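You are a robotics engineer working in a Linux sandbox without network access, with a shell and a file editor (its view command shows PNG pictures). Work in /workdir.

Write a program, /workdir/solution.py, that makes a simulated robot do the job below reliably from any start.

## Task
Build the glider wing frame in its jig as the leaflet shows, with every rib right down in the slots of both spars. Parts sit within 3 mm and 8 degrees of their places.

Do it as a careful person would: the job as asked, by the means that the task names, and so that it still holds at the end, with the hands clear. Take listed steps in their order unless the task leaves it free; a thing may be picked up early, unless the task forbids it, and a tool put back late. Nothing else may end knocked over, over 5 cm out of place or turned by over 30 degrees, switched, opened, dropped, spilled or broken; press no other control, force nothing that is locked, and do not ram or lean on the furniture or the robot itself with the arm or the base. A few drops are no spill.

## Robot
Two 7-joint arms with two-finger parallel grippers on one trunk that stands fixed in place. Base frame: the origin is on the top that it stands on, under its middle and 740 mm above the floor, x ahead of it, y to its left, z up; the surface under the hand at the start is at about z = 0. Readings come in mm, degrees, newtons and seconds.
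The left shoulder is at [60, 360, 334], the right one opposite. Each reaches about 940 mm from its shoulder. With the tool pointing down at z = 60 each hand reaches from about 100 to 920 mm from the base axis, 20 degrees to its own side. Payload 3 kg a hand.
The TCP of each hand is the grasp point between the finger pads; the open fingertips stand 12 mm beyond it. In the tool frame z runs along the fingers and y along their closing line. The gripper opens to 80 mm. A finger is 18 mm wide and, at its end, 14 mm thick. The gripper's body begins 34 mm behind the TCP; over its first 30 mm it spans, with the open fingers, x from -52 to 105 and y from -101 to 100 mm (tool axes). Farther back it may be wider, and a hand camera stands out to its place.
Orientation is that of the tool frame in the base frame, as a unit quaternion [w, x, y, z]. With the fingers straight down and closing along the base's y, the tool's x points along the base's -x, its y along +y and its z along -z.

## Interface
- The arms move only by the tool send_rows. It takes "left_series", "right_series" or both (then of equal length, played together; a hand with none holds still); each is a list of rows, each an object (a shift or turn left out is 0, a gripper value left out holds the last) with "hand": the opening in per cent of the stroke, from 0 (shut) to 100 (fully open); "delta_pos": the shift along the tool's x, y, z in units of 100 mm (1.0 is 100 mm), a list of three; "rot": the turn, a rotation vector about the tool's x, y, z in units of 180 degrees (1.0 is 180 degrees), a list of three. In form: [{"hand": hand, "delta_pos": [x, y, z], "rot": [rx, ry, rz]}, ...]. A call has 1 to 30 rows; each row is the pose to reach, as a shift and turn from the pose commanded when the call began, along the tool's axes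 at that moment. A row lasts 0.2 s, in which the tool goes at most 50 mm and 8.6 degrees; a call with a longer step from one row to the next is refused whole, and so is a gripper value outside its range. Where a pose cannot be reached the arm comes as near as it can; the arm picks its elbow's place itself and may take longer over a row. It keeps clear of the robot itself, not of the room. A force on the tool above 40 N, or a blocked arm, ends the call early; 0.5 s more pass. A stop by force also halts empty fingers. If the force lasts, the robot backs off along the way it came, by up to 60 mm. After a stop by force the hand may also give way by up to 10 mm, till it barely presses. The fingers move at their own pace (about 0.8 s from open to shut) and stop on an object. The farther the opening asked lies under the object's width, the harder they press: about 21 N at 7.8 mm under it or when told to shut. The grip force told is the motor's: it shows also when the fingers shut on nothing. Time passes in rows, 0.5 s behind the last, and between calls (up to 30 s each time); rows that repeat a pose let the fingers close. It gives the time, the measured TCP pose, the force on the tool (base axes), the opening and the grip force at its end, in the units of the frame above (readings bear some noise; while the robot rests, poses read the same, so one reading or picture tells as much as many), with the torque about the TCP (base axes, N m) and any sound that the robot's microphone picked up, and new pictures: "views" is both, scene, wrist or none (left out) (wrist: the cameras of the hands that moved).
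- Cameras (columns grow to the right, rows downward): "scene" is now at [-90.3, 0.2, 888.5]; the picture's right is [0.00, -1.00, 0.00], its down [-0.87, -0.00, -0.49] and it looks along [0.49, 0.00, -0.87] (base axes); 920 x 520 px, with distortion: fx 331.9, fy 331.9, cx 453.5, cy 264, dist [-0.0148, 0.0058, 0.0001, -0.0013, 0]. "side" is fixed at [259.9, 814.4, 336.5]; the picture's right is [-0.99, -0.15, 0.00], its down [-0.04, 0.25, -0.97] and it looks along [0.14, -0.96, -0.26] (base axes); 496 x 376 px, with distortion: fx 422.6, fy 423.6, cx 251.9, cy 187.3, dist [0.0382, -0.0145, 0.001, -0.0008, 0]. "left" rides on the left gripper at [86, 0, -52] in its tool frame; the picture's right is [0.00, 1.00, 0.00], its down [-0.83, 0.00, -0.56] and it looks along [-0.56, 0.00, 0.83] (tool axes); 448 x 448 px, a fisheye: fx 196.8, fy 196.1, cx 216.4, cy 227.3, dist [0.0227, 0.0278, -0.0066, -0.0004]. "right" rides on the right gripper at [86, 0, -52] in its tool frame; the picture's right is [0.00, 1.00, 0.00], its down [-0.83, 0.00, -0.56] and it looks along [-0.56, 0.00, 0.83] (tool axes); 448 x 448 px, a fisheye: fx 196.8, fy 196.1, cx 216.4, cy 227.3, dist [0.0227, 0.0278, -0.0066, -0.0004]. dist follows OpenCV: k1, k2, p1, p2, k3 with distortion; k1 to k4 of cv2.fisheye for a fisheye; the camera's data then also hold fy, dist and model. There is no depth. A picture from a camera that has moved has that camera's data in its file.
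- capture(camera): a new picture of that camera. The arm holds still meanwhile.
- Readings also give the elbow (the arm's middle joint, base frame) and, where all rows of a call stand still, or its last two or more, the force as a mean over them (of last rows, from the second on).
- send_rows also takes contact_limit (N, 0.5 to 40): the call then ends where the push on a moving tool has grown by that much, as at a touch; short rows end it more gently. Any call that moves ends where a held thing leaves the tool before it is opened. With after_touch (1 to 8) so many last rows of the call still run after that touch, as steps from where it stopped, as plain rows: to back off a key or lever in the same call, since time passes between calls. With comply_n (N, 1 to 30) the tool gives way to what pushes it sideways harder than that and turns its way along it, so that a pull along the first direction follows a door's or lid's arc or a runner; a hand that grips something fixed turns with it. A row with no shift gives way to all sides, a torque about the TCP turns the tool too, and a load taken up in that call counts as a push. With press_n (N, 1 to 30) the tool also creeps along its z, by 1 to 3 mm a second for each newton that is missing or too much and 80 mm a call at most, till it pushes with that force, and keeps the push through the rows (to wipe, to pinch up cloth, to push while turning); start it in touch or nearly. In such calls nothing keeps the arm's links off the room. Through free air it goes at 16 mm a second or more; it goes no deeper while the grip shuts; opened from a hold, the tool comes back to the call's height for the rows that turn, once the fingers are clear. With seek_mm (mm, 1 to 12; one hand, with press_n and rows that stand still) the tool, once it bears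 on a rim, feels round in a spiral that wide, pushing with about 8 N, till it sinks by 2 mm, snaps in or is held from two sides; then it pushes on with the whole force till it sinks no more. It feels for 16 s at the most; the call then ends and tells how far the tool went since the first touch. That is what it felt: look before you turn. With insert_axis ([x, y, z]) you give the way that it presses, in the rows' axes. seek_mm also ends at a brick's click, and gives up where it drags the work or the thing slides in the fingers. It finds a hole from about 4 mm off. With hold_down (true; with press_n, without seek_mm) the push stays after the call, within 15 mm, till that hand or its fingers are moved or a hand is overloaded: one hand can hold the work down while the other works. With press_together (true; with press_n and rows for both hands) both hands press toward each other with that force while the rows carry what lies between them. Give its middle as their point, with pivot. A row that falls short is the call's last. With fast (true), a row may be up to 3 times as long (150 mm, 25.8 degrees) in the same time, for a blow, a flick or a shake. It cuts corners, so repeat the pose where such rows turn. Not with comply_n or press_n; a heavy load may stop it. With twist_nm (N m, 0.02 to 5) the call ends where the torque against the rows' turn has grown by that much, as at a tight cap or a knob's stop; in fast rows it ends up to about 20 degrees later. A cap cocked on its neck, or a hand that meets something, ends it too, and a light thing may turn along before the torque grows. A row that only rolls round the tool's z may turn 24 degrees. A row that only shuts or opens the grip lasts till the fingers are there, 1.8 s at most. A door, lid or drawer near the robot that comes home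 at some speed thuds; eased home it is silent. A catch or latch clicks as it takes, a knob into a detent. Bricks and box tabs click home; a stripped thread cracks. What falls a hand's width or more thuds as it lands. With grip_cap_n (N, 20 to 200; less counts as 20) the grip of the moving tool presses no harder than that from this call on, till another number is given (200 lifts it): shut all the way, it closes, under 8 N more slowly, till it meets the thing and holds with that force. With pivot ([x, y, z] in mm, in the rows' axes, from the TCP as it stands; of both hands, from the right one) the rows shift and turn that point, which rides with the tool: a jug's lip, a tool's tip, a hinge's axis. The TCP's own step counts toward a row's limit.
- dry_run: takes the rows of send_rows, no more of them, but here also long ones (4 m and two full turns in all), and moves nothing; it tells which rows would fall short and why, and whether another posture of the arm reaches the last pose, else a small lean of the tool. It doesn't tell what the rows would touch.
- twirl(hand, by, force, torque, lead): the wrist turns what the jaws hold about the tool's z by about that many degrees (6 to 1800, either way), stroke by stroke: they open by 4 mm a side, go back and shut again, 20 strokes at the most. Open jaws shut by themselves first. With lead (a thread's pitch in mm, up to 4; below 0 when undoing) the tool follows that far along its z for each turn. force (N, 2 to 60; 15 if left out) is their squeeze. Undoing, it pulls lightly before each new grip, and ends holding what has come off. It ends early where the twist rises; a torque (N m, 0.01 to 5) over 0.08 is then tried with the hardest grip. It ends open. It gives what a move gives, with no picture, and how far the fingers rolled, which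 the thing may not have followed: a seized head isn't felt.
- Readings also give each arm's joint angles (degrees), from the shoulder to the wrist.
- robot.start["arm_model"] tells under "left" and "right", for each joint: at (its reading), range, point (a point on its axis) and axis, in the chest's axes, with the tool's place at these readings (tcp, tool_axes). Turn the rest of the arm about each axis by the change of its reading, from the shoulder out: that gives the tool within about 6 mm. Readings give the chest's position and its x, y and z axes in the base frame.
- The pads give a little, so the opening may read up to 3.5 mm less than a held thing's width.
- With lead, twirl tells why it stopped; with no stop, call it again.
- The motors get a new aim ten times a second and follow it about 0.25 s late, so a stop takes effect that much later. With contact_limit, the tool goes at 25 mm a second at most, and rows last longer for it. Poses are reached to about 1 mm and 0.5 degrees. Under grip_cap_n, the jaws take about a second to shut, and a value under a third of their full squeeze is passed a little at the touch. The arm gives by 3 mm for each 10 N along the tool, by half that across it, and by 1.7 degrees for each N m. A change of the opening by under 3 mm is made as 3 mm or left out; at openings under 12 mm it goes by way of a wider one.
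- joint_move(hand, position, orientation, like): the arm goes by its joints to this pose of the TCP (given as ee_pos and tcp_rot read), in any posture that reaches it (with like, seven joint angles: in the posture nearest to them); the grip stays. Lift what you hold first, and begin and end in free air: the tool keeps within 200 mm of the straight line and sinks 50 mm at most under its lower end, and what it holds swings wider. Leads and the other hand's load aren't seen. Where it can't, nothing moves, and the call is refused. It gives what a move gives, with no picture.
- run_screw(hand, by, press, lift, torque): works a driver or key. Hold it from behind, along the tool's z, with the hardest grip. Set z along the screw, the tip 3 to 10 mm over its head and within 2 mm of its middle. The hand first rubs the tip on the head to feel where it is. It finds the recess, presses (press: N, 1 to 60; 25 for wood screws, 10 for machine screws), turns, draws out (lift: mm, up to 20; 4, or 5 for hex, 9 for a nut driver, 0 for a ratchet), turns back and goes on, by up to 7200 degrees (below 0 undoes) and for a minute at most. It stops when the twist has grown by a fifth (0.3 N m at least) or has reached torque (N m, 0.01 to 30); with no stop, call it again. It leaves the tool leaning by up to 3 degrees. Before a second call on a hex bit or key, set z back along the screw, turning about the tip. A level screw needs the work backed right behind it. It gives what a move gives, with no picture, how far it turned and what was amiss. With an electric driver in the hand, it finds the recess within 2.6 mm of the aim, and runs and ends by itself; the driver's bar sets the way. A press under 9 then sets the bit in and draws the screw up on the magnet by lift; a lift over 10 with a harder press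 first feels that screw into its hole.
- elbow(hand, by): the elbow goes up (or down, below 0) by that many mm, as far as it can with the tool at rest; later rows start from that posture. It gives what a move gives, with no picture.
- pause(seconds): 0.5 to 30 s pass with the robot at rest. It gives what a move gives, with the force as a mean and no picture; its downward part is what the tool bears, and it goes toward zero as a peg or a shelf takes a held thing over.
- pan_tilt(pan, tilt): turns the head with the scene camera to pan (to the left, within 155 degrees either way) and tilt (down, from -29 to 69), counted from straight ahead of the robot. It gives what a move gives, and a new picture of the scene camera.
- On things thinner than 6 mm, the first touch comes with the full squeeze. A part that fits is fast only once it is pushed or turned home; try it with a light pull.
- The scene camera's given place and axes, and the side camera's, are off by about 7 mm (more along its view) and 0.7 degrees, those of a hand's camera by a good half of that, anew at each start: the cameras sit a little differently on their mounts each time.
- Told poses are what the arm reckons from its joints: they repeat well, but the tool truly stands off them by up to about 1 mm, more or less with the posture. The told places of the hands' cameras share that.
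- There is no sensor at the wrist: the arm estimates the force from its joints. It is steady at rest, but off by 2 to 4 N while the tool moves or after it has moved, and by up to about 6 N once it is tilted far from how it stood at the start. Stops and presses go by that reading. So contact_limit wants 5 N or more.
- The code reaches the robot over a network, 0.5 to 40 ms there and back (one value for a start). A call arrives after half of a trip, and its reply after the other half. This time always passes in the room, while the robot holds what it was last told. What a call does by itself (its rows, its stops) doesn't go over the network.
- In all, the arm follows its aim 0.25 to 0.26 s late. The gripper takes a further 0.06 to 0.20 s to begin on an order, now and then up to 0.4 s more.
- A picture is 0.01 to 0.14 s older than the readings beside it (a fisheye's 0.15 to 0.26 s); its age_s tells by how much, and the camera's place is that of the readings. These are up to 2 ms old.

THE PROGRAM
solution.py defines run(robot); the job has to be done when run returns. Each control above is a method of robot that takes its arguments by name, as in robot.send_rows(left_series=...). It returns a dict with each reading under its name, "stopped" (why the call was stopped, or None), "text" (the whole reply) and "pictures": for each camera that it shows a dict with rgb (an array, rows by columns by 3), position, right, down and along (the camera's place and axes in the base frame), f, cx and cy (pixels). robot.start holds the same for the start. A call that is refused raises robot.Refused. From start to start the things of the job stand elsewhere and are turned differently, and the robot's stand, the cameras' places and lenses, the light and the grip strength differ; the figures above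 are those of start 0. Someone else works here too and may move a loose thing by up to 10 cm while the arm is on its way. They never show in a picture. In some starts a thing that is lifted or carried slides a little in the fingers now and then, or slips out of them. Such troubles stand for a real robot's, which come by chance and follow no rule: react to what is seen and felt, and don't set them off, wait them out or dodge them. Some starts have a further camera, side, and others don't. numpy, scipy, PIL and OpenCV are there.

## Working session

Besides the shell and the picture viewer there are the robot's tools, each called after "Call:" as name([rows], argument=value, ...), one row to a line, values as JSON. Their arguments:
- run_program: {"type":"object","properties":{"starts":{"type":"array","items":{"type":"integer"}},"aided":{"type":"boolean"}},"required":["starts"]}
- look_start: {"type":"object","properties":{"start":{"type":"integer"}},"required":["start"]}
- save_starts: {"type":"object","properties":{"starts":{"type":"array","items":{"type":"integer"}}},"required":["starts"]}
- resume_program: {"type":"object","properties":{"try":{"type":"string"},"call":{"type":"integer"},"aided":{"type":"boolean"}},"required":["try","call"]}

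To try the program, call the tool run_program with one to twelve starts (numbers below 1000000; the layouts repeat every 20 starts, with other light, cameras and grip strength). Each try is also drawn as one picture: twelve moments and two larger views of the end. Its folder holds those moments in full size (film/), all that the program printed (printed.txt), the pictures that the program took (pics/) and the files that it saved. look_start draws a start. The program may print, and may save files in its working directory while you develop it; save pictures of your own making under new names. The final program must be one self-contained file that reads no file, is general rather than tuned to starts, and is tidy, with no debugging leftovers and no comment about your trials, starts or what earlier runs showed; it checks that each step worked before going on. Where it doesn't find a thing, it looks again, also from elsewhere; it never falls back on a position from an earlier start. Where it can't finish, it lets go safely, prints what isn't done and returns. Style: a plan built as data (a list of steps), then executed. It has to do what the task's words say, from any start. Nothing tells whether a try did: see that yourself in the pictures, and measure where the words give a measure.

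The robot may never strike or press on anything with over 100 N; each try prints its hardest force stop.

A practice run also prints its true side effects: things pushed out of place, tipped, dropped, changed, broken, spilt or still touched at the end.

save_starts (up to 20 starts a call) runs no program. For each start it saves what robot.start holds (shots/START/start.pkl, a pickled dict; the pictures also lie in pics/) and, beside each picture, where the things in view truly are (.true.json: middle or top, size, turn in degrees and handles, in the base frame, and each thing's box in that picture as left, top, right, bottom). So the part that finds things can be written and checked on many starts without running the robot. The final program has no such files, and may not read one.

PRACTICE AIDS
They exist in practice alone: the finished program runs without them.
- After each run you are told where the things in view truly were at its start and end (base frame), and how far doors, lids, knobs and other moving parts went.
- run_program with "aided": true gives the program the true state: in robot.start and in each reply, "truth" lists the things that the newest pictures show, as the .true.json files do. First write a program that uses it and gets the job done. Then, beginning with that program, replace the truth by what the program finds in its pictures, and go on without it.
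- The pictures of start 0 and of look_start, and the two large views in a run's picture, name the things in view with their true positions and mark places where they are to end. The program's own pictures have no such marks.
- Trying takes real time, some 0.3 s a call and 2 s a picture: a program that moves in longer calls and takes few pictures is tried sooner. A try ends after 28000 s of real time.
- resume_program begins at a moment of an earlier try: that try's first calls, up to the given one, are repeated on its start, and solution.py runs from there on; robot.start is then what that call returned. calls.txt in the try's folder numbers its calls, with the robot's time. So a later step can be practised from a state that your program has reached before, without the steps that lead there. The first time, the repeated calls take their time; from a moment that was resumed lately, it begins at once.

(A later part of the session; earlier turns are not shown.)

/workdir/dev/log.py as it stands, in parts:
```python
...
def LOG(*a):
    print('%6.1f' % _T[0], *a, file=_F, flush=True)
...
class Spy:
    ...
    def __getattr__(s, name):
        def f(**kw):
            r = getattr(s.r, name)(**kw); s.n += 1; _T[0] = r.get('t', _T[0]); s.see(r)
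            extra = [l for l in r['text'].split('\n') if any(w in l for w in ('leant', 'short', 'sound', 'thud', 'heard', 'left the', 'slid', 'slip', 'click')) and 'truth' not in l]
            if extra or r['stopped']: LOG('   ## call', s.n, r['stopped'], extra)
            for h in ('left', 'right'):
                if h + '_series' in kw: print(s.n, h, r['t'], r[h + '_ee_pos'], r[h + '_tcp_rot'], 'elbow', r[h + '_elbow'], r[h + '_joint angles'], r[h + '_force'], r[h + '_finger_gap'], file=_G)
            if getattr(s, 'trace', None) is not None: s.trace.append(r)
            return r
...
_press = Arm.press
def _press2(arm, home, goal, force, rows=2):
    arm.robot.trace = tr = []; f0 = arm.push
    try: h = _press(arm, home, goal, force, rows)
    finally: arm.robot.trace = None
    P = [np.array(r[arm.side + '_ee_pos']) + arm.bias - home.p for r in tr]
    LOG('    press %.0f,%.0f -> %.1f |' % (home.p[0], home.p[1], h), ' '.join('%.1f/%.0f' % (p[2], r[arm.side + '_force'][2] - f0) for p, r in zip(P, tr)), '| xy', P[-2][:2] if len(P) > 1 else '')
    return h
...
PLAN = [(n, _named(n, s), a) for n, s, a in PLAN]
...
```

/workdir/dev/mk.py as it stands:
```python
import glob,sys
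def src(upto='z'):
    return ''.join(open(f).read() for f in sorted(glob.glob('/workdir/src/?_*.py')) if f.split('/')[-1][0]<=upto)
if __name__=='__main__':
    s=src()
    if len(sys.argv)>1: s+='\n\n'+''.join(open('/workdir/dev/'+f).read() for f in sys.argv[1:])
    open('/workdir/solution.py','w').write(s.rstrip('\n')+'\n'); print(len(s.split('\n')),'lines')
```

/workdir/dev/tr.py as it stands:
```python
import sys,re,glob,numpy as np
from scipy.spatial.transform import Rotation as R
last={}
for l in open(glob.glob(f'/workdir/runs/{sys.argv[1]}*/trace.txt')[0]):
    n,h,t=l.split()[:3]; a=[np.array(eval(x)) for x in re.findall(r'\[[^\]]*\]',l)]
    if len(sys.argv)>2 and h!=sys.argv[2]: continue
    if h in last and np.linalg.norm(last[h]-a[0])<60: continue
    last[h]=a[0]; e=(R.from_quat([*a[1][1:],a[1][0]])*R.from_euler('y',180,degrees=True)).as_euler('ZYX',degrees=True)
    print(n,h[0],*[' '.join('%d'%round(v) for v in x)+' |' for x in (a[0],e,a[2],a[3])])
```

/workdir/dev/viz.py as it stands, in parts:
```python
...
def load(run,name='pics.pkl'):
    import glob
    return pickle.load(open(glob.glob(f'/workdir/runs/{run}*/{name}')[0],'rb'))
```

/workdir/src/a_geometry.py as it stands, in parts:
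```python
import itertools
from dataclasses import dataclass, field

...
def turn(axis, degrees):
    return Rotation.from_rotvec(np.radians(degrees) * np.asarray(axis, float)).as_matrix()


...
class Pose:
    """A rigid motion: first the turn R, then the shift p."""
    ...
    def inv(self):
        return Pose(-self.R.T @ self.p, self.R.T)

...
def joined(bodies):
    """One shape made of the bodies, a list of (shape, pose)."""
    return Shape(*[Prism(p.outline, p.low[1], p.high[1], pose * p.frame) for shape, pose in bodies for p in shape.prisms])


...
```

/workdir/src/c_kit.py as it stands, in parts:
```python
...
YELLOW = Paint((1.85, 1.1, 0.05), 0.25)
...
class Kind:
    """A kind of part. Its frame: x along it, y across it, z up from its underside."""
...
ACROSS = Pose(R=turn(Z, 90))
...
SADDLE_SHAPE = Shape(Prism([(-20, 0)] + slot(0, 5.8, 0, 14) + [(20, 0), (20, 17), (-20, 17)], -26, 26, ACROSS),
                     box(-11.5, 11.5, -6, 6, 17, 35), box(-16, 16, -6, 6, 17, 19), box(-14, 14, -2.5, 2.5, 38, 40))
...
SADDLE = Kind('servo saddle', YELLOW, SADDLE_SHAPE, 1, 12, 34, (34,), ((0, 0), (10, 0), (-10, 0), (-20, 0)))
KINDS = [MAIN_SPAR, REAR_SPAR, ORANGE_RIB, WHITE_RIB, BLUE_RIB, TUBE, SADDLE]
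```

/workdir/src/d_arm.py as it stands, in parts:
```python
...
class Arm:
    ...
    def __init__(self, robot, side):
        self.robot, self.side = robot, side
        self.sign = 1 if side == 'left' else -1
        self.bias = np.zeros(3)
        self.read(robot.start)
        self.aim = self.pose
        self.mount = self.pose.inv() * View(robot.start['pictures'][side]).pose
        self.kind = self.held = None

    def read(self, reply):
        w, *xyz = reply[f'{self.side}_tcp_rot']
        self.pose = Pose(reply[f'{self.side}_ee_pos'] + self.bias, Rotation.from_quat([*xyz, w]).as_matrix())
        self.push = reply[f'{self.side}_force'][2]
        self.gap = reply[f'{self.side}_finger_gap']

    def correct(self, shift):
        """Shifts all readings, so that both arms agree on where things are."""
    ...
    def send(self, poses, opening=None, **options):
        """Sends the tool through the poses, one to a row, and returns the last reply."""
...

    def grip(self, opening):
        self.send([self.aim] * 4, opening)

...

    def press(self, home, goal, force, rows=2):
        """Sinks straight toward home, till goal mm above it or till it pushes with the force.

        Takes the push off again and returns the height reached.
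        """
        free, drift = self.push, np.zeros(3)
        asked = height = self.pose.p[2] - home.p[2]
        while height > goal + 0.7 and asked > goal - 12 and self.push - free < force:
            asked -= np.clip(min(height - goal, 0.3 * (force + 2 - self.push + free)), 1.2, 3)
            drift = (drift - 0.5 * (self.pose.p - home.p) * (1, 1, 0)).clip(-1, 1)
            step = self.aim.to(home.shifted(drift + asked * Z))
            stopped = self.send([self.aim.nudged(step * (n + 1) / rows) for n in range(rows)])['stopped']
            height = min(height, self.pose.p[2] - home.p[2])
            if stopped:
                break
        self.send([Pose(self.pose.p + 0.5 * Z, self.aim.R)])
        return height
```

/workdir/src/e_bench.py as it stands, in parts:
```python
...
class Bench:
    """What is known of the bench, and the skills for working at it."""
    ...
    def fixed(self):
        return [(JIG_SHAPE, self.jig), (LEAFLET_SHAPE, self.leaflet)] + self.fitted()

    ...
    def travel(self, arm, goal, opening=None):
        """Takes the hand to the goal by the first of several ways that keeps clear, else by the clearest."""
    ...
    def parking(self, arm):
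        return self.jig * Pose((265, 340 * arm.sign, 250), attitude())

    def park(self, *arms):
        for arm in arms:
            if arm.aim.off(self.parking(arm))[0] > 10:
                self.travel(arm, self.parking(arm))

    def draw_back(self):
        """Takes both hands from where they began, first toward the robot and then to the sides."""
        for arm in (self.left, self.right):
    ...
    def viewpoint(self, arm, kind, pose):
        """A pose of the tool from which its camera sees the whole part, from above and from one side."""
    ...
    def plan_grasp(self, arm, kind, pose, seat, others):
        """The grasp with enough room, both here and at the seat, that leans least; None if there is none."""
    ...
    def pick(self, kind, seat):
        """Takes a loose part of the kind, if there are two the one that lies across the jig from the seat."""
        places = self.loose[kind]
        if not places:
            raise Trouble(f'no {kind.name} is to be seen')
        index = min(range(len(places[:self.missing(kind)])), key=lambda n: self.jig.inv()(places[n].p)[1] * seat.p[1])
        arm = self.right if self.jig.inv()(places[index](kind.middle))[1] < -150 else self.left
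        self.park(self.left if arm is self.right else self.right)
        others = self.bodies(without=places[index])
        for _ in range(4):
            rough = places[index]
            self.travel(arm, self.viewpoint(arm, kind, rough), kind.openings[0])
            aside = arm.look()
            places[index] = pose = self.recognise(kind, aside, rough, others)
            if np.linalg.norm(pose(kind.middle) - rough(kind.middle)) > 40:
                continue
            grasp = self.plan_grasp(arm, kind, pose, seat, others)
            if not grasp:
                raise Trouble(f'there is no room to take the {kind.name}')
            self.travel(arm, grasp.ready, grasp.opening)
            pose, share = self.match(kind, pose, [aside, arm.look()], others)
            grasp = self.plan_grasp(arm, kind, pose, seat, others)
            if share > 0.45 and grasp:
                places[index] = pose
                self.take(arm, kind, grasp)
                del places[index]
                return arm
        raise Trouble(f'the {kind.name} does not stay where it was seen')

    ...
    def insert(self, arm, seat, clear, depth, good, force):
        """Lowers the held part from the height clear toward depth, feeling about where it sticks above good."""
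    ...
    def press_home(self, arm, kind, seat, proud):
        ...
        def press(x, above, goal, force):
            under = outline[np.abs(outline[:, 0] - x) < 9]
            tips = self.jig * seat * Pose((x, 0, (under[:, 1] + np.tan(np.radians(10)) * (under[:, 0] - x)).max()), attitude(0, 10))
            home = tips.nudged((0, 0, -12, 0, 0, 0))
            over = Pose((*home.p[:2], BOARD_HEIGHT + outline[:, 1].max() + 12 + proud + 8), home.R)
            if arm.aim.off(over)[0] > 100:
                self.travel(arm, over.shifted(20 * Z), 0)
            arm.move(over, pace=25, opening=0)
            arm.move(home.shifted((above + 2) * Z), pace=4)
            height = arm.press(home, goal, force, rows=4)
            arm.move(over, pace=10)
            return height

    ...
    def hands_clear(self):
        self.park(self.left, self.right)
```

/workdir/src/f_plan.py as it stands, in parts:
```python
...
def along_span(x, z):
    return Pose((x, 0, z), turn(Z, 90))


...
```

```bash
cd /workdir && tail -9 runs/033*/trace.txt | cut -c1-250; sed -n 1,200p dev/base.py | head -150
```

```text
124 left 185.1 [317.6, -85.7, 100.4] [-0.086, 0.0, 0.996, 0.002] elbow [245.0, 263.8, 586.0] [10.9, 28.1, 45.6, 129.8, -19.6, 37.6, 70.4] [0.2, 0.8, -0.8] 0.0
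125 left 188.0 [520.3, 284.8, 258.7] [-0.002, 0.003, 1.0, 0.0] elbow [91.1, 318.1, 656.0] [-29.7, -10.4, 38.6, 139.5, 8.6, 49.2, 2.5] [-0.5, -0.1, 1.1] 0.0
126 right 191.8 [375.1, -253.4, 86.8] [-0.089, -0.692, 0.712, -0.086] elbow [146.1, -341.9, 649.0] [-45.9, 2.1, 64.6, 162.2, -35.9, 26.5, -36.0] [-0.4, -0.5, 0.8] 18.8
127 right 192.7 [375.1, -253.4, 86.8] [-0.089, -0.692, 0.712, -0.086] elbow [146.1, -341.9, 649.0] [-45.9, 2.1, 64.6, 162.2, -35.9, 26.5, -36.0] [-0.3, -0.4, 0.8] 18.8
128 right 197.8 [333.8, -400.7, 82.9] [-0.123, 0.004, 0.992, 0.003] elbow [125.1, -341.1, 653.8] [-56.5, -5.6, 51.6, 168.5, 7.0, 29.2, -11.8] [1.1, 1.0, -0.2] 18.8
129 right 198.7 [334.0, -400.4, 83.0] [-0.123, 0.002, 0.992, 0.002] elbow [125.1, -341.1, 653.8] [-56.5, -5.6, 51.6, 168.5, 6.9, 29.2, -11.7] [1.2, 0.8, -0.2] 18.8
130 right 199.9 [334.0, -400.4, 83.0] [-0.123, 0.002, 0.992, 0.002] elbow [125.1, -341.1, 653.8] [-56.5, -5.6, 51.6, 168.5, 6.9, 29.2, -11.7] [1.0, 0.8, -0.2] 18.8
131 right 201.8 [334.8, -399.6, 55.8] [-0.123, 0.001, 0.992, -0.001] elbow [156.2, -406.2, 643.2] [-62.5, 5.9, 50.2, 167.1, -18.8, 24.0, 6.3] [0.5, 0.6, 0.2] 18.8
132 right 202.7 [334.2, -400.2, 81.6] [-0.122, 0.001, 0.993, 0.0] elbow [127.0, -337.9, 652.9] [-61.3, -5.8, 56.9, 168.5, 7.6, 28.9, -12.1] [0.2, 0.3, -1.9] 18.8

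class Spy:
    """logs changes of the truth"""
    def __init__(s, robot):
        s.r, s.start, s.known, s.tag, s.held, s.n = robot, robot.start, [], '', None, 0; s.see(robot.start)
    def see(s, r):
        from scipy.optimize import linear_sum_assignment as lsa
        T = [t for t in (r.get('truth') or []) if any(w in t['name'] for w in ('spar', 'rib', 'tube', 'saddle', 'leaflet', 'carton'))]
        if T and s.known:
            C = np.array([[np.linalg.norm(np.array(t['centre']) - k['centre']) + (1e5 if k['name'] != t['name'] else 0) + 20 * abs(max(k['size']) - max(t['size'])) for k in s.known] for t in T])
            pairs = {i: j for i, j in zip(*lsa(C)) if C[i, j] < 1e4}
        else: pairs = {}
        for i, t in enumerate(T):
            if i not in pairs: s.known.append(dict(t)); continue
            k = s.known[pairs[i]]; c = np.array(t['centre'])
            if k is not s.held and (np.linalg.norm(c - k['centre']) > 6 or abs(t['tilt'] - k['tilt']) > 10): print('   !! moved', s.tag, r.get('t'), t['name'], k['centre'], k['yaw'], '->', t['centre'], t['yaw'], t['tilt'])
            k.update(t)
        s.n += 1
    def __getattr__(s, name):
        def f(**kw):
            r = getattr(s.r, name)(**kw); s.see(r)
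            extra = [l for l in r['text'].split('\n') if any(w in l for w in ('leant', 'short', 'sound', 'thud', 'heard', 'left the', 'slid', 'slip', 'click'))]
            if extra or r['stopped']: print('   ##', s.tag, r['stopped'], extra)
            return r
        return f

def run(robot):
    robot = S = Spy(robot)
    EL, ER = Ex(robot, 'left', (0, 0, 0)), Ex(robot, 'right', (0, 0, 0))
    find = lambda name, near=None: min([k for k in S.known if k['name'] == name], key=lambda k: 0 if near is None else np.linalg.norm(np.array(k['centre']) - near))
    Y0 = find('main spar')['centre'][1]
    def park(E): E.mv([520, Y0 + (340 if E is EL else -340), 260], ori(0))
    def rel(E, k, tag):
        A = E.A; print('   ', tag, 'rel', (np.array(k['centre']) - A.mp).round(0), k['yaw'], k['tilt'], 'gap', A.gap)
    def push(E, h, goal, limit, step=3, rows=2, wig=None):
        A = E.A; out = []; fix = np.zeros(2); z0 = 99; tries = 0
        for _ in range(16):
            fix = (fix - 0.5 * (A.mp - E.home)[:2]).clip(-1, 1)
            E.go([fix[0], fix[1], h], rows, quiet=True); z = A.mp[2] - E.home[2]; out.append('%.1f/%.0f' % (z, A.force[2]))
            if z < goal + .7: break
            if wig and A.force[2] > 15 and z0 - z < 1 and tries < 3:
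                tries += 1; a = .6 + .6 * tries
                for o in ([a, 0], [-a, 0], [0, 0]) if z < 15 else ([0, a], [0, -a], [0, 0]):
                    E.go([fix[0] + o[0], fix[1] + o[1], h], 2, quiet=True); z = A.mp[2] - E.home[2]; out.append('(%.1f)' % z)
                    if z < z0 - 2: break
                if z < goal + .7: break
            elif A.force[2] > limit: break
            z0 = z; h -= min(step, max(1.2, z - goal)) if A.force[2] < 17 or not wig else 1
        print('   push', ' '.join(out))
    for E in (EL, ER): E.mv(E.A.p + [-100, 0, 20]); park(E)
    robot.pan_tilt(pan=-5, tilt=62)
    E = EL; A = E.A; E.mv([420, Y0 + 250, 260]); E.mv([400, Y0, 150], ori(-90), hand=20)
    def long(name, h, tilt, X, seat, up):
        S.tag = name; k = find(name); c = np.array(k['centre']); yaw = (k['yaw'] + 180) % 180 - 180
        R = rot('y', -tilt) @ ori(yaw); ax = -R[:, 2]
        g = c - [0, 0, h / 2] + ax * up + [0, 0, 2.5 * np.sin(np.radians(tilt))]
        E.mv(g + ax * 60, R, hand=22 if h > 8 else 14); E.mv(g + ax * 20); E.mv(g, step=10, hold=1); E.mv(hand=0, hold=3); S.held = k; rel(E, k, name + ' gripped')
        if A.gap < 2: print('   EMPTY'); S.held = None; E.mv(A.p + ax * 60, hand=20); return
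        E.mv(A.p + ax * 15, step=5); E.mv(A.p + ax * 30, step=15); rel(E, k, 'lifted')
        E.mv([X, Y0, seat + up + 40], ori(-90), step=30); E.home = np.array([X, Y0, seat + up]); E.go([0, 0, 14], 3, quiet=True); rel(E, k, 'above')
        push(E, 10, -3, 12, rows=3)
        E.mv(A.mp + [0, 0, .5]); E.mv(hand=13, hold=2); E.mv(A.p + [0, 0, 60], hand=20); S.held = None; print(name, k['centre'], k['yaw'], k['tilt'])
    long('rear spar', 14, 8, 317, 9, 14); long('main spar', 20, 22, 255, 9, 20)
    E.mv([400, Y0 + 200, 130], ori(0))
    for E, y, Yt, H, Hr in ((EL, 300, -30, 31, 23.2), (ER, -345, 30, 31, 23.2), (EL, 255, -90, 29, 20.3), (ER, -255, 90, 29, 20.3), (EL, 345, -150, 27, 17.3), (ER, -300, 150, 27, 17.3)):
        A = E.A; S.tag = f'rib {y}'; k = find('wing rib', [370, Y0 + y, 23]); pre = 3.5
        g = np.array([335, Y0 + y, 38.])
        E.mv(g + [40, 0, 70], ori(0, 14), hand=20); E.mv(g + [0, 0, 22]); E.mv(g, step=11, hold=1)
        E.mv(hand=0, hold=3); S.held = k; rel(E, k, S.tag + ' gripped'); grip = A.mp - [335, Y0 + y, 8]; grip[1] = 0; E.mv(g + [10, 0, 50], step=15); rel(E, k, 'lifted')
        E.home = np.array([255 + (.6 if E is EL else 0), Y0 + Yt, 9]) + rot('y', -pre) @ grip
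        E.mv([g[0], Y0 + Yt / 2, g[2] + 50], step=30); E.mv(E.home + [0, 0, 50], ori(0, 14 - pre), step=30)
        E.go([0, 0, 24], 3, quiet=True); rel(E, k, 'above')
        push(E, 18, 5.5, 24, wig=True)
        E.mv(A.mp + [0, 0, .5]); E.mv(hand=14, hold=2); E.mv(A.p + [0, 0, 20], ori(0, 10)); E.mv(hand=0, hold=2)
        for x, top, start, goal in ((64, Hr, 9, 2.5), (-3, H + 1.2, 4, -4), (64, Hr, 2, -4)):
            E.home = np.array([255 + x, Y0 + Yt, 9 + top + 11.8])
            E.mv([E.home[0], E.home[1], A.p[2]]); E.go([0, 0, start + 3], 3, quiet=True)
            push(E, start, goal, 20, rows=4)
            E.mv([E.home[0], E.home[1], 9 + H + 12 + 12])
        S.held = None; print(S.tag, k['centre'], k['yaw'], k['tilt'], k['foot_top_z'])
        E.mv([375, Y0 + Yt / 2, 110]); E.mv([400, Y0 + np.sign(y) * 300, 120]); park(E)
    E = EL; A = E.A; E.mv([420, Y0 + 250, 260]); E.mv([400, Y0, 150], ori(-90), hand=20)
    long('carbon tube', 8, 0, 277, 28, 15)
    E.mv([400, Y0 + 250, 200]); park(E)
    E = ER; A = E.A; S.tag = 'saddle'; k = find('servo saddle'); lf = find('leaflet')
    E.mv([500, Y0 - 320, 200], hand=40)
    c = np.array(k['centre']); yaw = (k['yaw'] + 90) % 180 - 90
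    if c[0] > 520 and lf['centre'][1] - 210 - c[1] < 125: print('saddle near leaflet'); return
    E.mv([c[0], c[1], 120], ori(yaw)); c = np.array(k['centre']); yaw = (k['yaw'] + 90) % 180 - 90
    E.mv([c[0], c[1], 70], ori(yaw)); E.mv([c[0], c[1], 34], step=10); E.mv(hand=0, hold=3); S.held = k; rel(E, k, 'saddle gripped')
    E.mv(A.p + [0, 0, 60], step=15); E.mv([440, Y0 - 300, 100]); E.mv([317, Y0, 90], ori(90)); E.home = np.array([317, Y0, 43.]); E.go([0, 0, 30], 2, quiet=True); rel(E, k, 'above')
    push(E, 24, -4, 20, rows=3); E.mv(A.mp + [0, 0, .5]); E.mv(hand=25, hold=2); E.mv(A.p + [0, 0, 80]); print('saddle', k['centre'], k['yaw'], k['tilt'])
```

View /workdir/start0/pics/000_scene.png

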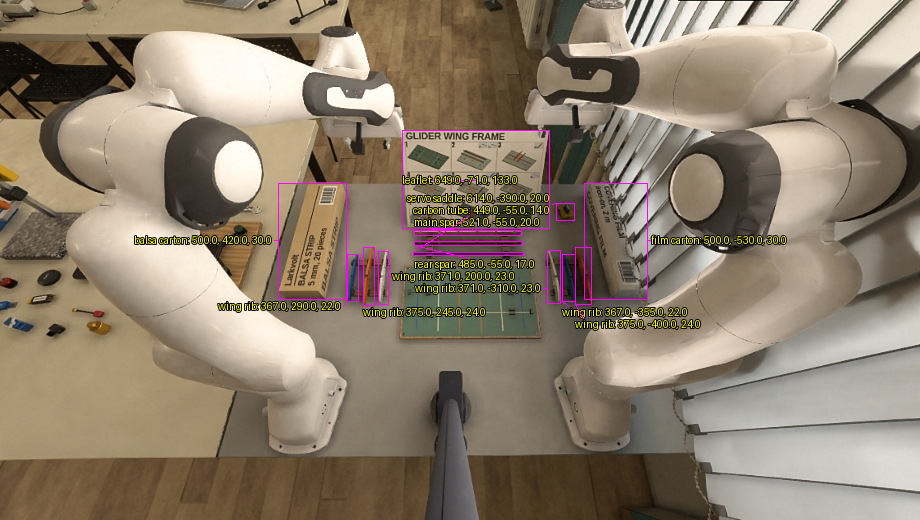

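```bash
cd /workdir && python - <<'E'
import re
s=open('src/d_arm.py').read()
s=s.replace("""        self.aim = self.pose
        self.mount =""","""        self.aim, self.rest = self.pose, self.joints
        self.mount =""")
s=s.replace("""        self.gap = reply[f'{self.side}_finger_gap']
""","""        self.gap = reply[f'{self.side}_finger_gap']
        self.joints = list(reply[f'{self.side}_joint angles'])
""")
s=s.replace("""    def grip(self, opening):""","""    def unwind(self):
        \"\"\"Turns the shoulder back, so that the elbow stays in line with the hand and away from the room's walls.\"\"\"
        if abs(self.joints[2] - self.rest[2]) > 15:
            x, y, z, w = Rotation.from_matrix(self.aim.R).as_quat().tolist()
            self.read(self.robot.joint_move(hand=self.side, position=(self.aim.p - self.bias).tolist(), orientation=[w, x, y, z],
                                            like=self.rest[:3] + self.joints[3:]))

    def grip(self, opening):""")
open('src/d_arm.py','w').write(s)
s=open('src/e_bench.py').read()
s=s.replace("""                self.travel(arm, self.parking(arm))

""","""                self.travel(arm, self.parking(arm))
            arm.unwind()

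""")
s=s.replace("""        self.park(self.left if arm is self.right else self.right)
        others""","""        self.park(self.left, self.right)
        others""")
open('src/e_bench.py','w').write(s)
s=open('dev/log.py').read()
s=s.replace("if h + '_series' in kw: print","if h + '_series' in kw or kw.get('hand') == h: print")
s=s.replace("            if getattr(s, 'trace'","            if name == 'joint_move': LOG('   joint_move', r['text'][:200].replace('\\n', ' | '))\n            if getattr(s, 'trace'")
open('dev/log.py','w').write(s)
E
python dev/mk.py log.py
cat dev/t_find.py | head -40; ls shots/0 shots/0/pics; python -c "
import json;print(json.dumps(json.load(open('/workdir/shots/0/pics/'+sorted(__import__('os').listdir('/workdir/shots/0/pics'))[0])))[:300])"
```

```text
1183 lines
import sys,pickle,json,time,mk
exec(mk.src('c'))
np.set_printoptions(suppress=True,precision=2,linewidth=200)
for i in map(int,sys.argv[1:]):
    s=pickle.load(open(f'/workdir/shots/{i}/start.pkl','rb')); v=View(s['pictures']['scene']); t=time.time()
    T={t['name']:t for t in json.load(open(f'/workdir/shots/{i}/pics/000_scene.true.json'))['things']}; Y0=T['main spar']['centre'][1]
    pk=sweep([v],GREEN,JIG_PATTERN,[],(450,0),400,3,np.arange(0,360,1.5),(9,))
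    jig,sh=fit_lines(JIG_LINES,pk[0][1],[v],[],(5,5,0,0,0,2),[0]*6,(3,2))
    v.pose=Pose((255,Y0,9))*jig.inv()*v.pose
    _,sh2=fit_lines(JIG_LINES,Pose((255,Y0,9)),[v],[],[0]*6,[7,7,10,.5,.5,.5],(2,2))
    o='%d jig %.2f %.2f'%(i,pk[0][0],max(a for a,b in pk if abs(b.yaw)>90) if any(abs(b.yaw)>90 for a,b in pk) else 0)+str(jig.to(pk[0][1])[[0,1,5]].round())+'%.2f %.2f'%(sh,sh2)
    J=(JIG_SHAPE,Pose((255,Y0,9)))
    pk=sweep([v],INK,LEAFLET_PATTERN,[J],(550,0),300,2,np.arange(-45,46,1)); lf=pk[0][1]
    tr=np.array(T['leaflet']['centre'])-[96.5,0,133]
    print(o,' leaflet %.2f %.2f'%(pk[0][0],pk[1][0]),(lf.p-tr)[:2].round(),round(lf.yaw-T['leaflet']['yaw']-90,1),'%.1fs'%(time.time()-t))
    if len(sys.argv)>8: continue
    for k in KINDS:
        pk=sweep([v],k.paint,k.pattern,[(LEAFLET_SHAPE,lf)],(450,Y0),430,3,np.arange(0,180 if k.reversible else 360,1.5),(8 if k is not SADDLE else 0,))
        print('  ',k.name,' '.join('%.2f(%d,%d,%d)'%(a,b.p[0],b.p[1]-Y0,b.yaw) for a,b in pk[:5]),'%.1fs'%(time.time()-t))
shots/0:
pics
start.pkl

shots/0/pics:
000_left.json
000_left.png
000_left.true.json
000_right.json
000_right.png
000_right.true.json
000_scene.json
000_scene.png
000_scene.true.json
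000_side.json
000_side.png
000_side.true.json
{"position": [557.3, 223.1, 319.9], "right": [0.0004, 1.0, -0.0005], "down": [0.8273, -0.0002, 0.5617], "along": [0.5617, -0.0006, -0.8273], "f": 196.8, "cx": 216.4, "cy": 227.3, "fy": 196.1, "dist": [0.0227, 0.0278, -0.0066, -0.0004], "model": "fisheye", "age_s": 0.245}
```

Call:
run_program(starts=[0], aided=true)

```text
start 0: the program ran to its end; ended at 190 s after 121 calls; force stops 1, the hardest at 40 N; side effects: wg rib orange0 is still touched; picture: runs/034_start0/film.png
truly, at the start (base frame, mm): main spar middle [521.0, -55.0, 20.0], turned -90.0 degrees; rear spar middle [485.0, -55.0, 17.0], turned -90.0 degrees; wing rib middle [367.0, 290.0, 22.0], turned -90.0 degrees; wing rib middle [375.0, 245.0, 24.0], turned -90.0 degrees; wing rib middle [371.0, 200.0, 23.0], turned -90.0 degrees; wing rib middle [371.0, -310.0, 23.0], turned -90.0 degrees; wing rib middle [367.0, -355.0, 22.0], turned -90.0 degrees; wing rib middle [375.0, -400.0, 24.0], turned -90.0 degrees; carbon tube middle [449.0, -55.0, 14.0], turned -90.0 degrees; servo saddle middle [614.0, -390.0, 20.0], turned -166.0 degrees; leaflet middle [649.0, -71.0, 133.0], turned -90.0 degrees; balsa carton middle [500.0, 420.0, 30.0], turned 0.0 degrees; film carton middle [500.0, -530.0, 30.0], turned 180.0 degrees
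truly, at the end (base frame, mm): main spar middle [255.0, -56.0, 19.0], turned -90.0 degrees; rear spar middle [317.0, -56.0, 16.0], turned -90.0 degrees; wing rib middle [367.0, 290.0, 22.0], turned -90.0 degrees; wing rib middle [295.0, -86.0, 25.0], turned -90.0 degrees; wing rib middle [371.0, 200.0, 23.0], turned -90.0 degrees; wing rib middle [371.0, -310.0, 23.0], turned -90.0 degrees; wing rib middle [367.0, -355.0, 22.0], turned -90.0 degrees; wing rib middle [375.0, -400.0, 24.0], turned -90.0 degrees; carbon tube middle [449.0, -55.0, 14.0], turned -90.0 degrees; servo saddle middle [614.0, -390.0, 20.0], turned -166.0 degrees; film carton middle [500.0, -530.0, 30.0], turned 180.0 degrees; leaflet middle [649.0, -71.0, 133.0], turned -90.0 degrees
right orange rib into both spars: the left hand did not arrive (stopped in row 1 (left hand): the force on the tool passed its limit at 40 N (the readings are from after the stop); the commanded pose is now the measured one)
Not done: right orange rib into both spars; left orange rib into both spars; right white rib into both spars; left white rib into both spars; right blue rib into both spars; left blue rib into both spars; every rib right down; carbon tube into the notches; servo saddle astride the rear spar; hands clear
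```

```bash
cd /workdir && tail -22 runs/034*/log.txt | cut -c1-240; tail -12 runs/034*/trace.txt | cut -c1-220; python dev/tr.py 034 | head -30
```

```text
 129.1     refine main spar v [17] [254.8 -55.2   8.9][ 0.4 -0.1 89.6] step [ 0.05 -0.24 -0.09  0.44 -0.09 -0.01] share 0.78
 129.1 STEP right orange rib into both spars call 78 cpu 14
 137.3     refine orange rib v [18] [335.9 245.    8. ][-0.1 -0.  -0.3] step [ 0.03 -0.27  0.22 -0.09 -0.03  0.01] share 0.82
 137.3     refine orange rib v [18] [398.7 247.4   2.9][ -0.   -0.  178.3] step [ 0.46 -0.25 -0.15 -0.03 -0.01 -0.41] share 0.34
 137.3     refine orange rib v [18] [335.9 244.9   8.1][-0.1 -0.  -0.3] step [-0.24 -0.05 -0.16 -0.14 -0.02  0.01] share 0.82
 137.3     refine orange rib v [18] [413.3 251.1  -7.4][ -0.    0.  178.9] step [ 0.23  0.12 -0.37 -0.02  0.01 -0.06] share 0.31
 137.3     refine orange rib v [18] [407.8 241.1   4.5][ -0.   -0.  170.5] step [ 0.3   0.33 -0.17 -0.03 -0.   -0.5 ] share 0.42
 137.3     refine orange rib v [18] [334.6 251.9  -3.7][-0.   0.  -2.9] step [ 0.08 -0.07 -0.15 -0.03  0.    0.13] share 0.39
 137.3     grasp ('[335.9 244.9  38.1][ 0.  14.  -0.3]', 20)
 143.6     refine orange rib v [18, 19] [336.  244.9   8.2][-0.2 -0.1 -0.4] step [ 0.04 -0.08  0.11 -0.05 -0.05 -0.05] share 0.83
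 143.6     grasp ('[336.  244.9  38.2][ 0.  14.  -0.4]', 20)
 151.4   took orange rib gap 5.9 slip [-0.38  0.    0.43  0.    0.11  0.  ] call 88
 157.3     refine orange rib v [20] [254.3 -84.1  36. ][ 0.  -3.4 -0.7] step [ 0.01  0.08  0.06 -0.07 -0.07 -0.18] share 0.89
 157.3     refine orange rib v [20] [253.1 -84.1  36.7][ 0.  -2.7 -0.6] step [ 0.03  0.08  0.02 -0.07 -0.27 -0.17] share 0.98
 157.3     refine frame v [20] [255.5 -55.    8.9][ 0.  -0.  -0.5] step [ 0.93 -0.31 -0.08 -0.    0.   -0.11] share 0.82
 157.3   home [254.6 -85.1  37.7][ 0.1  9.7 -0.3] gap 5.9 call 91
 165.7     press 255,-85 -> 6.0 | 18.9/-0 16.1/1 15.8/8 13.1/8 10.7/11 10.4/18 6.0/8 5.9/-1 | xy [-0.51 -0.08]
 177.8     press 318,-85 -> 0.8 | 8.4/-0 5.9/0 4.1/2 4.0/8 0.8/4 0.9/1 | xy [-0.42  0.02]
 189.6     press 251,-85 -> 0.2 | 6.1/-0 3.0/-1 0.7/0 0.5/7 0.2/15 0.2/21 0.3/0 | xy [-0.12 -0.62]
 190.2    ## call 121 stopped in row 1 (left hand): the force on the tool passed its limit at 40 N (the readings are from after the stop); the commanded pose is now the measured one []
 190.2 TROUBLE the left hand did not arrive (stopped in row 1 (left hand): the force on the tool passed its limit at 40 N (the readings are from after the stop); the commanded pose is now the measured one)
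 190.2 END cpu 17
110 left 177.8 [318.0, -85.0, 45.0] [-0.085, 0.004, 0.996, 0.001] elbow [218.0, 204.0, 573.0] [37.3, 28.8, 19.7, 129.4, -2.9, 29.0, 57.4] [0.3, 0.2, 1.4] 0.0
111 left 179.0 [318.0, -85.0, 69.6] [-0.085, 0.005, 0.996, 0.001] elbow [207.0, 214.9, 586.9] [36.3, 25.3, 21.0, 130.2, -1.5, 31.7, 56.7] [-0.5, 0.6, -0.6] 0.0
112 left 180.1 [251.2, -84.5, 70.2] [-0.089, 0.004, 0.996, 0.001] elbow [183.2, 215.2, 599.0] [39.6, 21.8, 23.9, 136.9, 0.7, 27.9, 61.3] [-1.0, 1.2, 0.6] 0.0
113 left 181.0 [251.8, -84.8, 61.9] [-0.089, 0.003, 0.996, 0.001] elbow [187.9, 210.1, 595.0] [40.1, 23.2, 23.2, 136.5, 0.0, 26.9, 61.6] [-1.2, 0.1, 1.6] 0.0
114 left 182.3 [251.4, -84.7, 59.1] [-0.089, 0.003, 0.996, 0.001] elbow [189.1, 208.0, 593.0] [40.3, 23.6, 23.0, 136.5, -0.2, 26.6, 61.8] [-1.4, -0.1, 1.5] 0.0
115 left 183.6 [251.6, -84.6, 56.0] [-0.089, 0.003, 0.996, 0.001] elbow [190.1, 207.0, 591.1] [40.4, 24.1, 22.8, 136.4, -0.4, 26.1, 61.9] [-0.8, -0.1, 0.9] 0.0
116 left 184.9 [250.9, -85.2, 53.7] [-0.089, 0.003, 0.996, 0.001] elbow [191.0, 205.1, 590.0] [40.7, 24.5, 22.6, 136.3, -0.6, 25.8, 62.1] [-0.1, -0.4, 2.1] 0.0
117 left 186.2 [251.3, -85.0, 53.5] [-0.088, 0.004, 0.996, 0.0] elbow [191.0, 205.1, 590.0] [40.7, 24.5, 22.5, 136.3, -0.7, 25.7, 62.1] [-2.2, -0.1, 8.3] 0.0
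118 left 187.6 [251.3, -85.3, 53.2] [-0.087, 0.004, 0.996, 0.0] elbow [191.0, 205.1, 590.0] [40.9, 24.5, 22.4, 136.3, -0.8, 25.7, 62.2] [-4.2, 2.0, 16.8] 0.0
119 left 188.9 [251.3, -85.3, 53.2] [-0.086, 0.003, 0.996, 0.001] elbow [191.0, 205.1, 590.0] [41.0, 24.5, 22.3, 136.3, -0.9, 25.6, 62.3] [-5.3, 3.9, 22.4] 0.0
120 left 189.6 [251.4, -85.1, 53.3] [-0.089, 0.003, 0.996, 0.001] elbow [191.0, 205.1, 590.0] [40.7, 24.6, 22.5, 136.2, -0.6, 25.9, 62.0] [-0.1, -0.1, 1.6] 0.0
121 left 190.2 [251.4, -84.9, 54.0] [-0.089, 0.003, 0.996, 0.001] elbow [191.0, 206.1, 590.0] [40.6, 24.4, 22.6, 136.3, -0.5, 25.9, 62.0] [0.0, 0.0, 1.5] 0.0
2 l 507 299 259 | 0 0 0 | 81 356 660 | 6 -11 1 143 0 48 8 |
3 r 515 -382 259 | 1 0 0 | 85 -365 660 | 1 -10 -3 142 0 48 -3 |
5 l 316 -6 98 | 56 25 0 | 166 266 628 | 27 12 25 147 53 24 58 |
9 l 292 -92 99 | -90 28 0 | 203 183 569 | 42 30 26 114 -24 68 -7 |
13 l 522 282 259 | 0 0 0 | 90 307 655 | -38 -12 47 139 11 50 1 |
15 r 324 -92 99 | -55 25 0 | 139 -298 645 | 23 4 19 156 56 29 45 |
19 r 300 -7 98 | 90 28 0 | 180 -233 610 | 36 18 24 133 -25 58 -11 |
23 r 517 -397 259 | 0 0 0 | 95 -308 655 | -51 -14 46 141 13 50 -14 |
28 l 479 -53 88 | -1 14 0 | 262 228 555 | 28 33 16 110 1 49 40 |
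33 l 482 -55 24 | -90 0 8 | 278 221 534 | 28 38 15 118 -38 24 -16 |
37 l 316 -55 68 | -90 0 0 | 213 240 597 | 26 23 28 138 -27 24 -13 |
53 l 523 283 259 | 0 0 0 | 97 351 658 | 6 -8 3 139 0 48 9 |
54 l 512 -57 91 | 0 14 0 | 275 226 540 | 27 37 15 103 0 52 40 |
59 l 513 -55 29 | -90 0 23 | 261 194 531 | 39 38 1 115 -62 18 8 |
63 l 255 -54 73 | -91 0 0 | 186 239 610 | 30 19 30 144 -27 22 -7 |
79 l 522 283 260 | 0 0 0 | 97 351 658 | 5 -8 4 139 0 49 9 |
80 l 376 95 96 | -88 14 0 | 171 285 632 | 23 10 19 146 -23 36 -27 |
82 l 336 245 84 | 0 14 0 | 131 331 652 | 12 -1 9 165 11 30 12 |
89 l 252 -85 91 | 0 10 0 | 174 226 609 | 38 19 26 137 2 31 60 |
103 l 319 -85 70 | -1 10 0 | 208 216 587 | 36 25 21 130 -2 32 57 |
112 l 251 -84 70 | 0 10 0 | 183 215 599 | 40 22 24 137 1 28 61 |
```

```bash
cd /workdir && cat > dev/fake.py <<'E'
import sys,pickle,json,time; sys.path.insert(0,'/workdir/dev')
import mk
exec(mk.src('f'))
np.set_printoptions(suppress=True,precision=1,linewidth=200)
def P(pose): return '%s%s' % (pose.p.round(1), np.degrees(Rotation.from_matrix(pose.R).as_euler('xyz')).round(1))
class R0: pass
def bench(i):
    r=R0(); r.start=pickle.load(open(f'/workdir/shots/{i}/start.pkl','rb')); b=Bench(r)
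    T={}
    for c in ('left','right','side','scene'):
        try: T.update({t['name']:t for t in json.load(open(f'/workdir/shots/{i}/pics/000_{c}.true.json'))['things']})
        except FileNotFoundError: pass
    b.jig=Pose((255,T['main spar']['centre'][1],9)); l=T['leaflet']; Rl=turn(Z,l['yaw']+90)
    b.leaflet=Pose(np.array(l['centre'])-Rl@[96.5,0,133],Rl)
    return b,T
E
cat > dev/t_sad.py <<'E'
from fake import *
for i in range(20):
    b,T=bench(i); s=T['servo saddle']; pose=Pose((*s['centre'][:2],0),turn(Z,s['yaw']))
    b.seated=[(a['kind'],a['seat']) for n,f,a in PLAN if 'kind' in a and a['kind'] is not SADDLE]
    g=b.plan_grasp(b.right,SADDLE,pose,along_span(62,0),b.fixed())
    print(i,b.jig.p[1],s['centre'],s['yaw'],s['size'],'in leaflet frame',b.leaflet.inv()(pose.p),'carton',T.get('film carton',{}).get('centre'),g and P(g.tool*Pose(R=turn(Y,180))))
E
cd dev && python t_sad.py
```

```text
0 -55.0 [614.0, -390.0, 20.0] -166.0 [52.0, 40.0, 40.0] in leaflet frame [  61.5 -319.     0. ] carton [500.0, -530.0, 30.0] [ 614. -390.   34.][  0. -10.  14.]
1 -55.0 [642.0, -339.0, 20.0] 123.0 [52.0, 40.0, 40.0] in leaflet frame [  93.6 -292.1    0. ] carton [500.0, -530.0, 30.0] [ 642. -339.   34.][  0. -10. 123.]
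2 -105.0 [582.0, -460.0, 20.0] -132.0 [52.0, 40.0, 40.0] in leaflet frame [  40.8 -364.     0. ] carton [500.0, -580.0, 30.0] [ 582. -460.   34.][ 0.  0. 48.]
3 -55.0 [651.0, -336.0, 20.0] 78.0 [52.0, 40.0, 40.0] in leaflet frame [ 114.2 -307.6    0. ] carton [500.0, -530.0, 30.0] [ 651. -336.   34.][ 0. -0. 78.]
4 -55.0 [674.0, -320.0, 20.0] 94.0 [52.0, 40.0, 40.0] in leaflet frame [ 116.5 -256.9    0. ] carton None [ 674. -320.   34.][  0. -20.  94.]
5 -55.0 [674.0, -343.0, 20.0] -62.0 [52.0, 40.0, 40.0] in leaflet frame [ 123.7 -276.5    0. ] carton [500.0, -530.0, 30.0] [ 674. -343.   34.][ -0. -20. 118.]
6 -55.0 [548.0, -368.0, 20.0] 46.0 [52.0, 40.0, 40.0] in leaflet frame [  -2.7 -276.8    0. ] carton None [ 548. -368.   34.][ 0. -0. 46.]
7 -55.0 [548.0, -330.0, 20.0] 124.0 [52.0, 40.0, 40.0] in leaflet frame [   0.8 -269.4    0. ] carton [500.0, -530.0, 30.0] None
8 -105.0 [624.0, -374.0, 20.0] -41.0 [52.0, 40.0, 40.0] in leaflet frame [  88.4 -280.2    0. ] carton [500.0, -580.0, 30.0] None
9 -55.0 [610.0, -389.0, 20.0] -179.0 [52.0, 40.0, 40.0] in leaflet frame [  59.5 -334.     0. ] carton [500.0, -530.0, 30.0] [ 610. -389.   34.][ 0. -0.  1.]
10 -55.0 [674.0, -317.0, 20.0] 159.0 [52.0, 40.0, 40.0] in leaflet frame [ 129.5 -287.     0. ] carton [500.0, -530.0, 30.0] None
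11 -55.0 [626.0, -336.0, 20.0] -71.0 [52.0, 40.0, 40.0] in leaflet frame [  71.5 -274.     0. ] carton [500.0, -530.0, 30.0] [ 626. -336.   34.][  0. -10. 109.]
12 -55.0 [617.0, -383.0, 20.0] 124.0 [52.0, 40.0, 40.0] in leaflet frame [  71.5 -315.     0. ] carton [500.0, -530.0, 30.0] [ 617. -383.   34.][  0.  -0. -56.]
13 -55.0 [632.0, -327.0, 20.0] 85.0 [52.0, 40.0, 40.0] in leaflet frame [  81.5 -272.     0. ] carton [500.0, -530.0, 30.0] [ 632. -327.   34.][  0. -10.  85.]
14 -105.0 [611.0, -416.0, 20.0] -13.0 [52.0, 40.0, 40.0] in leaflet frame [  60.5 -311.     0. ] carton [500.0, -580.0, 30.0] None
15 -55.0 [640.0, -330.0, 20.0] 147.0 [52.0, 40.0, 40.0] in leaflet frame [  89.5 -275.     0. ] carton [500.0, -530.0, 30.0] None
16 -55.0 [446.0, -261.0, 20.0] 1.0 [52.0, 40.0, 40.0] in leaflet frame [-104.5 -206.     0. ] carton [500.0, -530.0, 30.0] [ 446. -261.   34.][ 0. -0.  1.]
17 -55.0 [569.0, -339.0, 20.0] -18.0 [52.0, 40.0, 40.0] in leaflet frame [  19.2 -270.4    0. ] carton [500.0, -530.0, 30.0] None
18 -55.0 [538.0, -351.0, 20.0] -55.0 [52.0, 40.0, 40.0] in leaflet frame [ -11.6 -282.9    0. ] carton [500.0, -530.0, 30.0] [ 538. -351.   34.][  0. -20. 125.]
19 -55.0 [625.0, -228.0, 20.0] 13.0 [52.0, 40.0, 40.0] in leaflet frame [  74.5 -272.     0. ] carton [500.0, -530.0, 30.0] None
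```

```bash
cd /workdir && python - <<'E'
s=open('src/a_geometry.py').read()
s=s.replace("from dataclasses import dataclass, field","from dataclasses import dataclass")
open('src/a_geometry.py','w').write(s)

s=open('src/c_kit.py').read()
s=s.replace("""KINDS = [MAIN""","""SADDLE_BY_ENDS = Kind('servo saddle', YELLOW, joined([(SADDLE_SHAPE, ACROSS.inv())]), 1, 52, 17, (68,),
                      tuple((pitch, 0) for pitch in (0, 10, -10, -18, -25)))
KINDS = [MAIN""")
open('src/c_kit.py','w').write(s)

s=open('src/d_arm.py').read()
s=s.replace("""        self.kind = self.held = None
""","""        self.kind = self.held = self.source = None
""")
s=s.replace('''    def press(self, home, goal, force, rows=2):
        """Sinks straight toward home, till goal mm above it or till it pushes with the force.

        Takes the push off again and returns the height reached.
        """
        free, drift''','''    def press(self, home, goal, force):
        """Sinks straight toward home, till goal mm above it or till it pushes with the force.

        Takes the push off again and returns the height reached.
        """
        rows, ease = (2, 0.5) if self.kind else (4, 2.0)
        free, drift''')
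s=s.replace("self.send([Pose(self.pose.p + 0.5 * Z, self.aim.R)])","self.send([Pose(self.pose.p + ease * Z, self.aim.R)])")
open('src/d_arm.py','w').write(s)
s=open('src/e_bench.py').read()
s=s.replace("height = arm.press(home, goal, force, rows=4)","height = arm.press(home, goal, force)")
open('src/e_bench.py','w').write(s)
s=open('dev/log.py').read()
s=s.replace("def _press2(arm, home, goal, force, rows=2):","def _press2(arm, home, goal, force):").replace("_press(arm, home, goal, force, rows)","_press(arm, home, goal, force)")
open('dev/log.py','w').write(s)
E
cat > dev/t_sad.py <<'E'
from fake import *
rng=np.random.default_rng(0)
b,T=bench(0); b.seated=[(a['kind'],a['seat']) for n,f,a in PLAN if 'kind' in a and a['kind'] is not SADDLE]; b.right.gap=34
from collections import Counter
C=Counter()
for i in range(150):
    p=b.leaflet((rng.uniform(-60,135),-rng.uniform(245,345),0)); pose=Pose(p,turn(Z,rng.uniform(0,180)))
    g=b.plan_grasp(b.right,SADDLE,pose,along_span(62,0),b.fixed())
    e=b.plan_grasp(b.right,SADDLE_BY_ENDS,pose*ACROSS,Pose((0,0,300)),b.fixed())
    try: v=b.viewpoint(b.right,SADDLE,pose)
    except Trouble: v=None
    C[bool(g),bool(e),bool(v)]+=1
    if not(g or e) or not v: print(b.leaflet.inv()(p),round(pose.yaw),bool(g),bool(e),bool(v))
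print(C)
E
cd dev && time python t_sad.py
```

```text
[ 107.2 -248.4    0. ] 131 False False True
[ 121.8 -256.5    0. ] 131 False False False
[ 113.2 -267.6    0. ] 22 False True False
[  67.3 -272.4    0. ] 126 False False True
[ 124.  -257.7    0. ] 156 False False False
[ 134.  -276.6    0. ] 33 False True False
[  51.4 -245.6    0. ] 139 False False True
[  71.4 -276.8    0. ] 128 False False True
[  48.8 -246.2    0. ] 128 False False True
[ 115.7 -279.2    0. ] 43 False False True
Counter({(True, True, True): 65, (True, False, True): 49, (False, True, True): 26, (False, False, True): 6, (False, False, False): 2, (False, True, False): 2})
real	0m17.480s
user	0m17.547s
sys	0m0.132s
```

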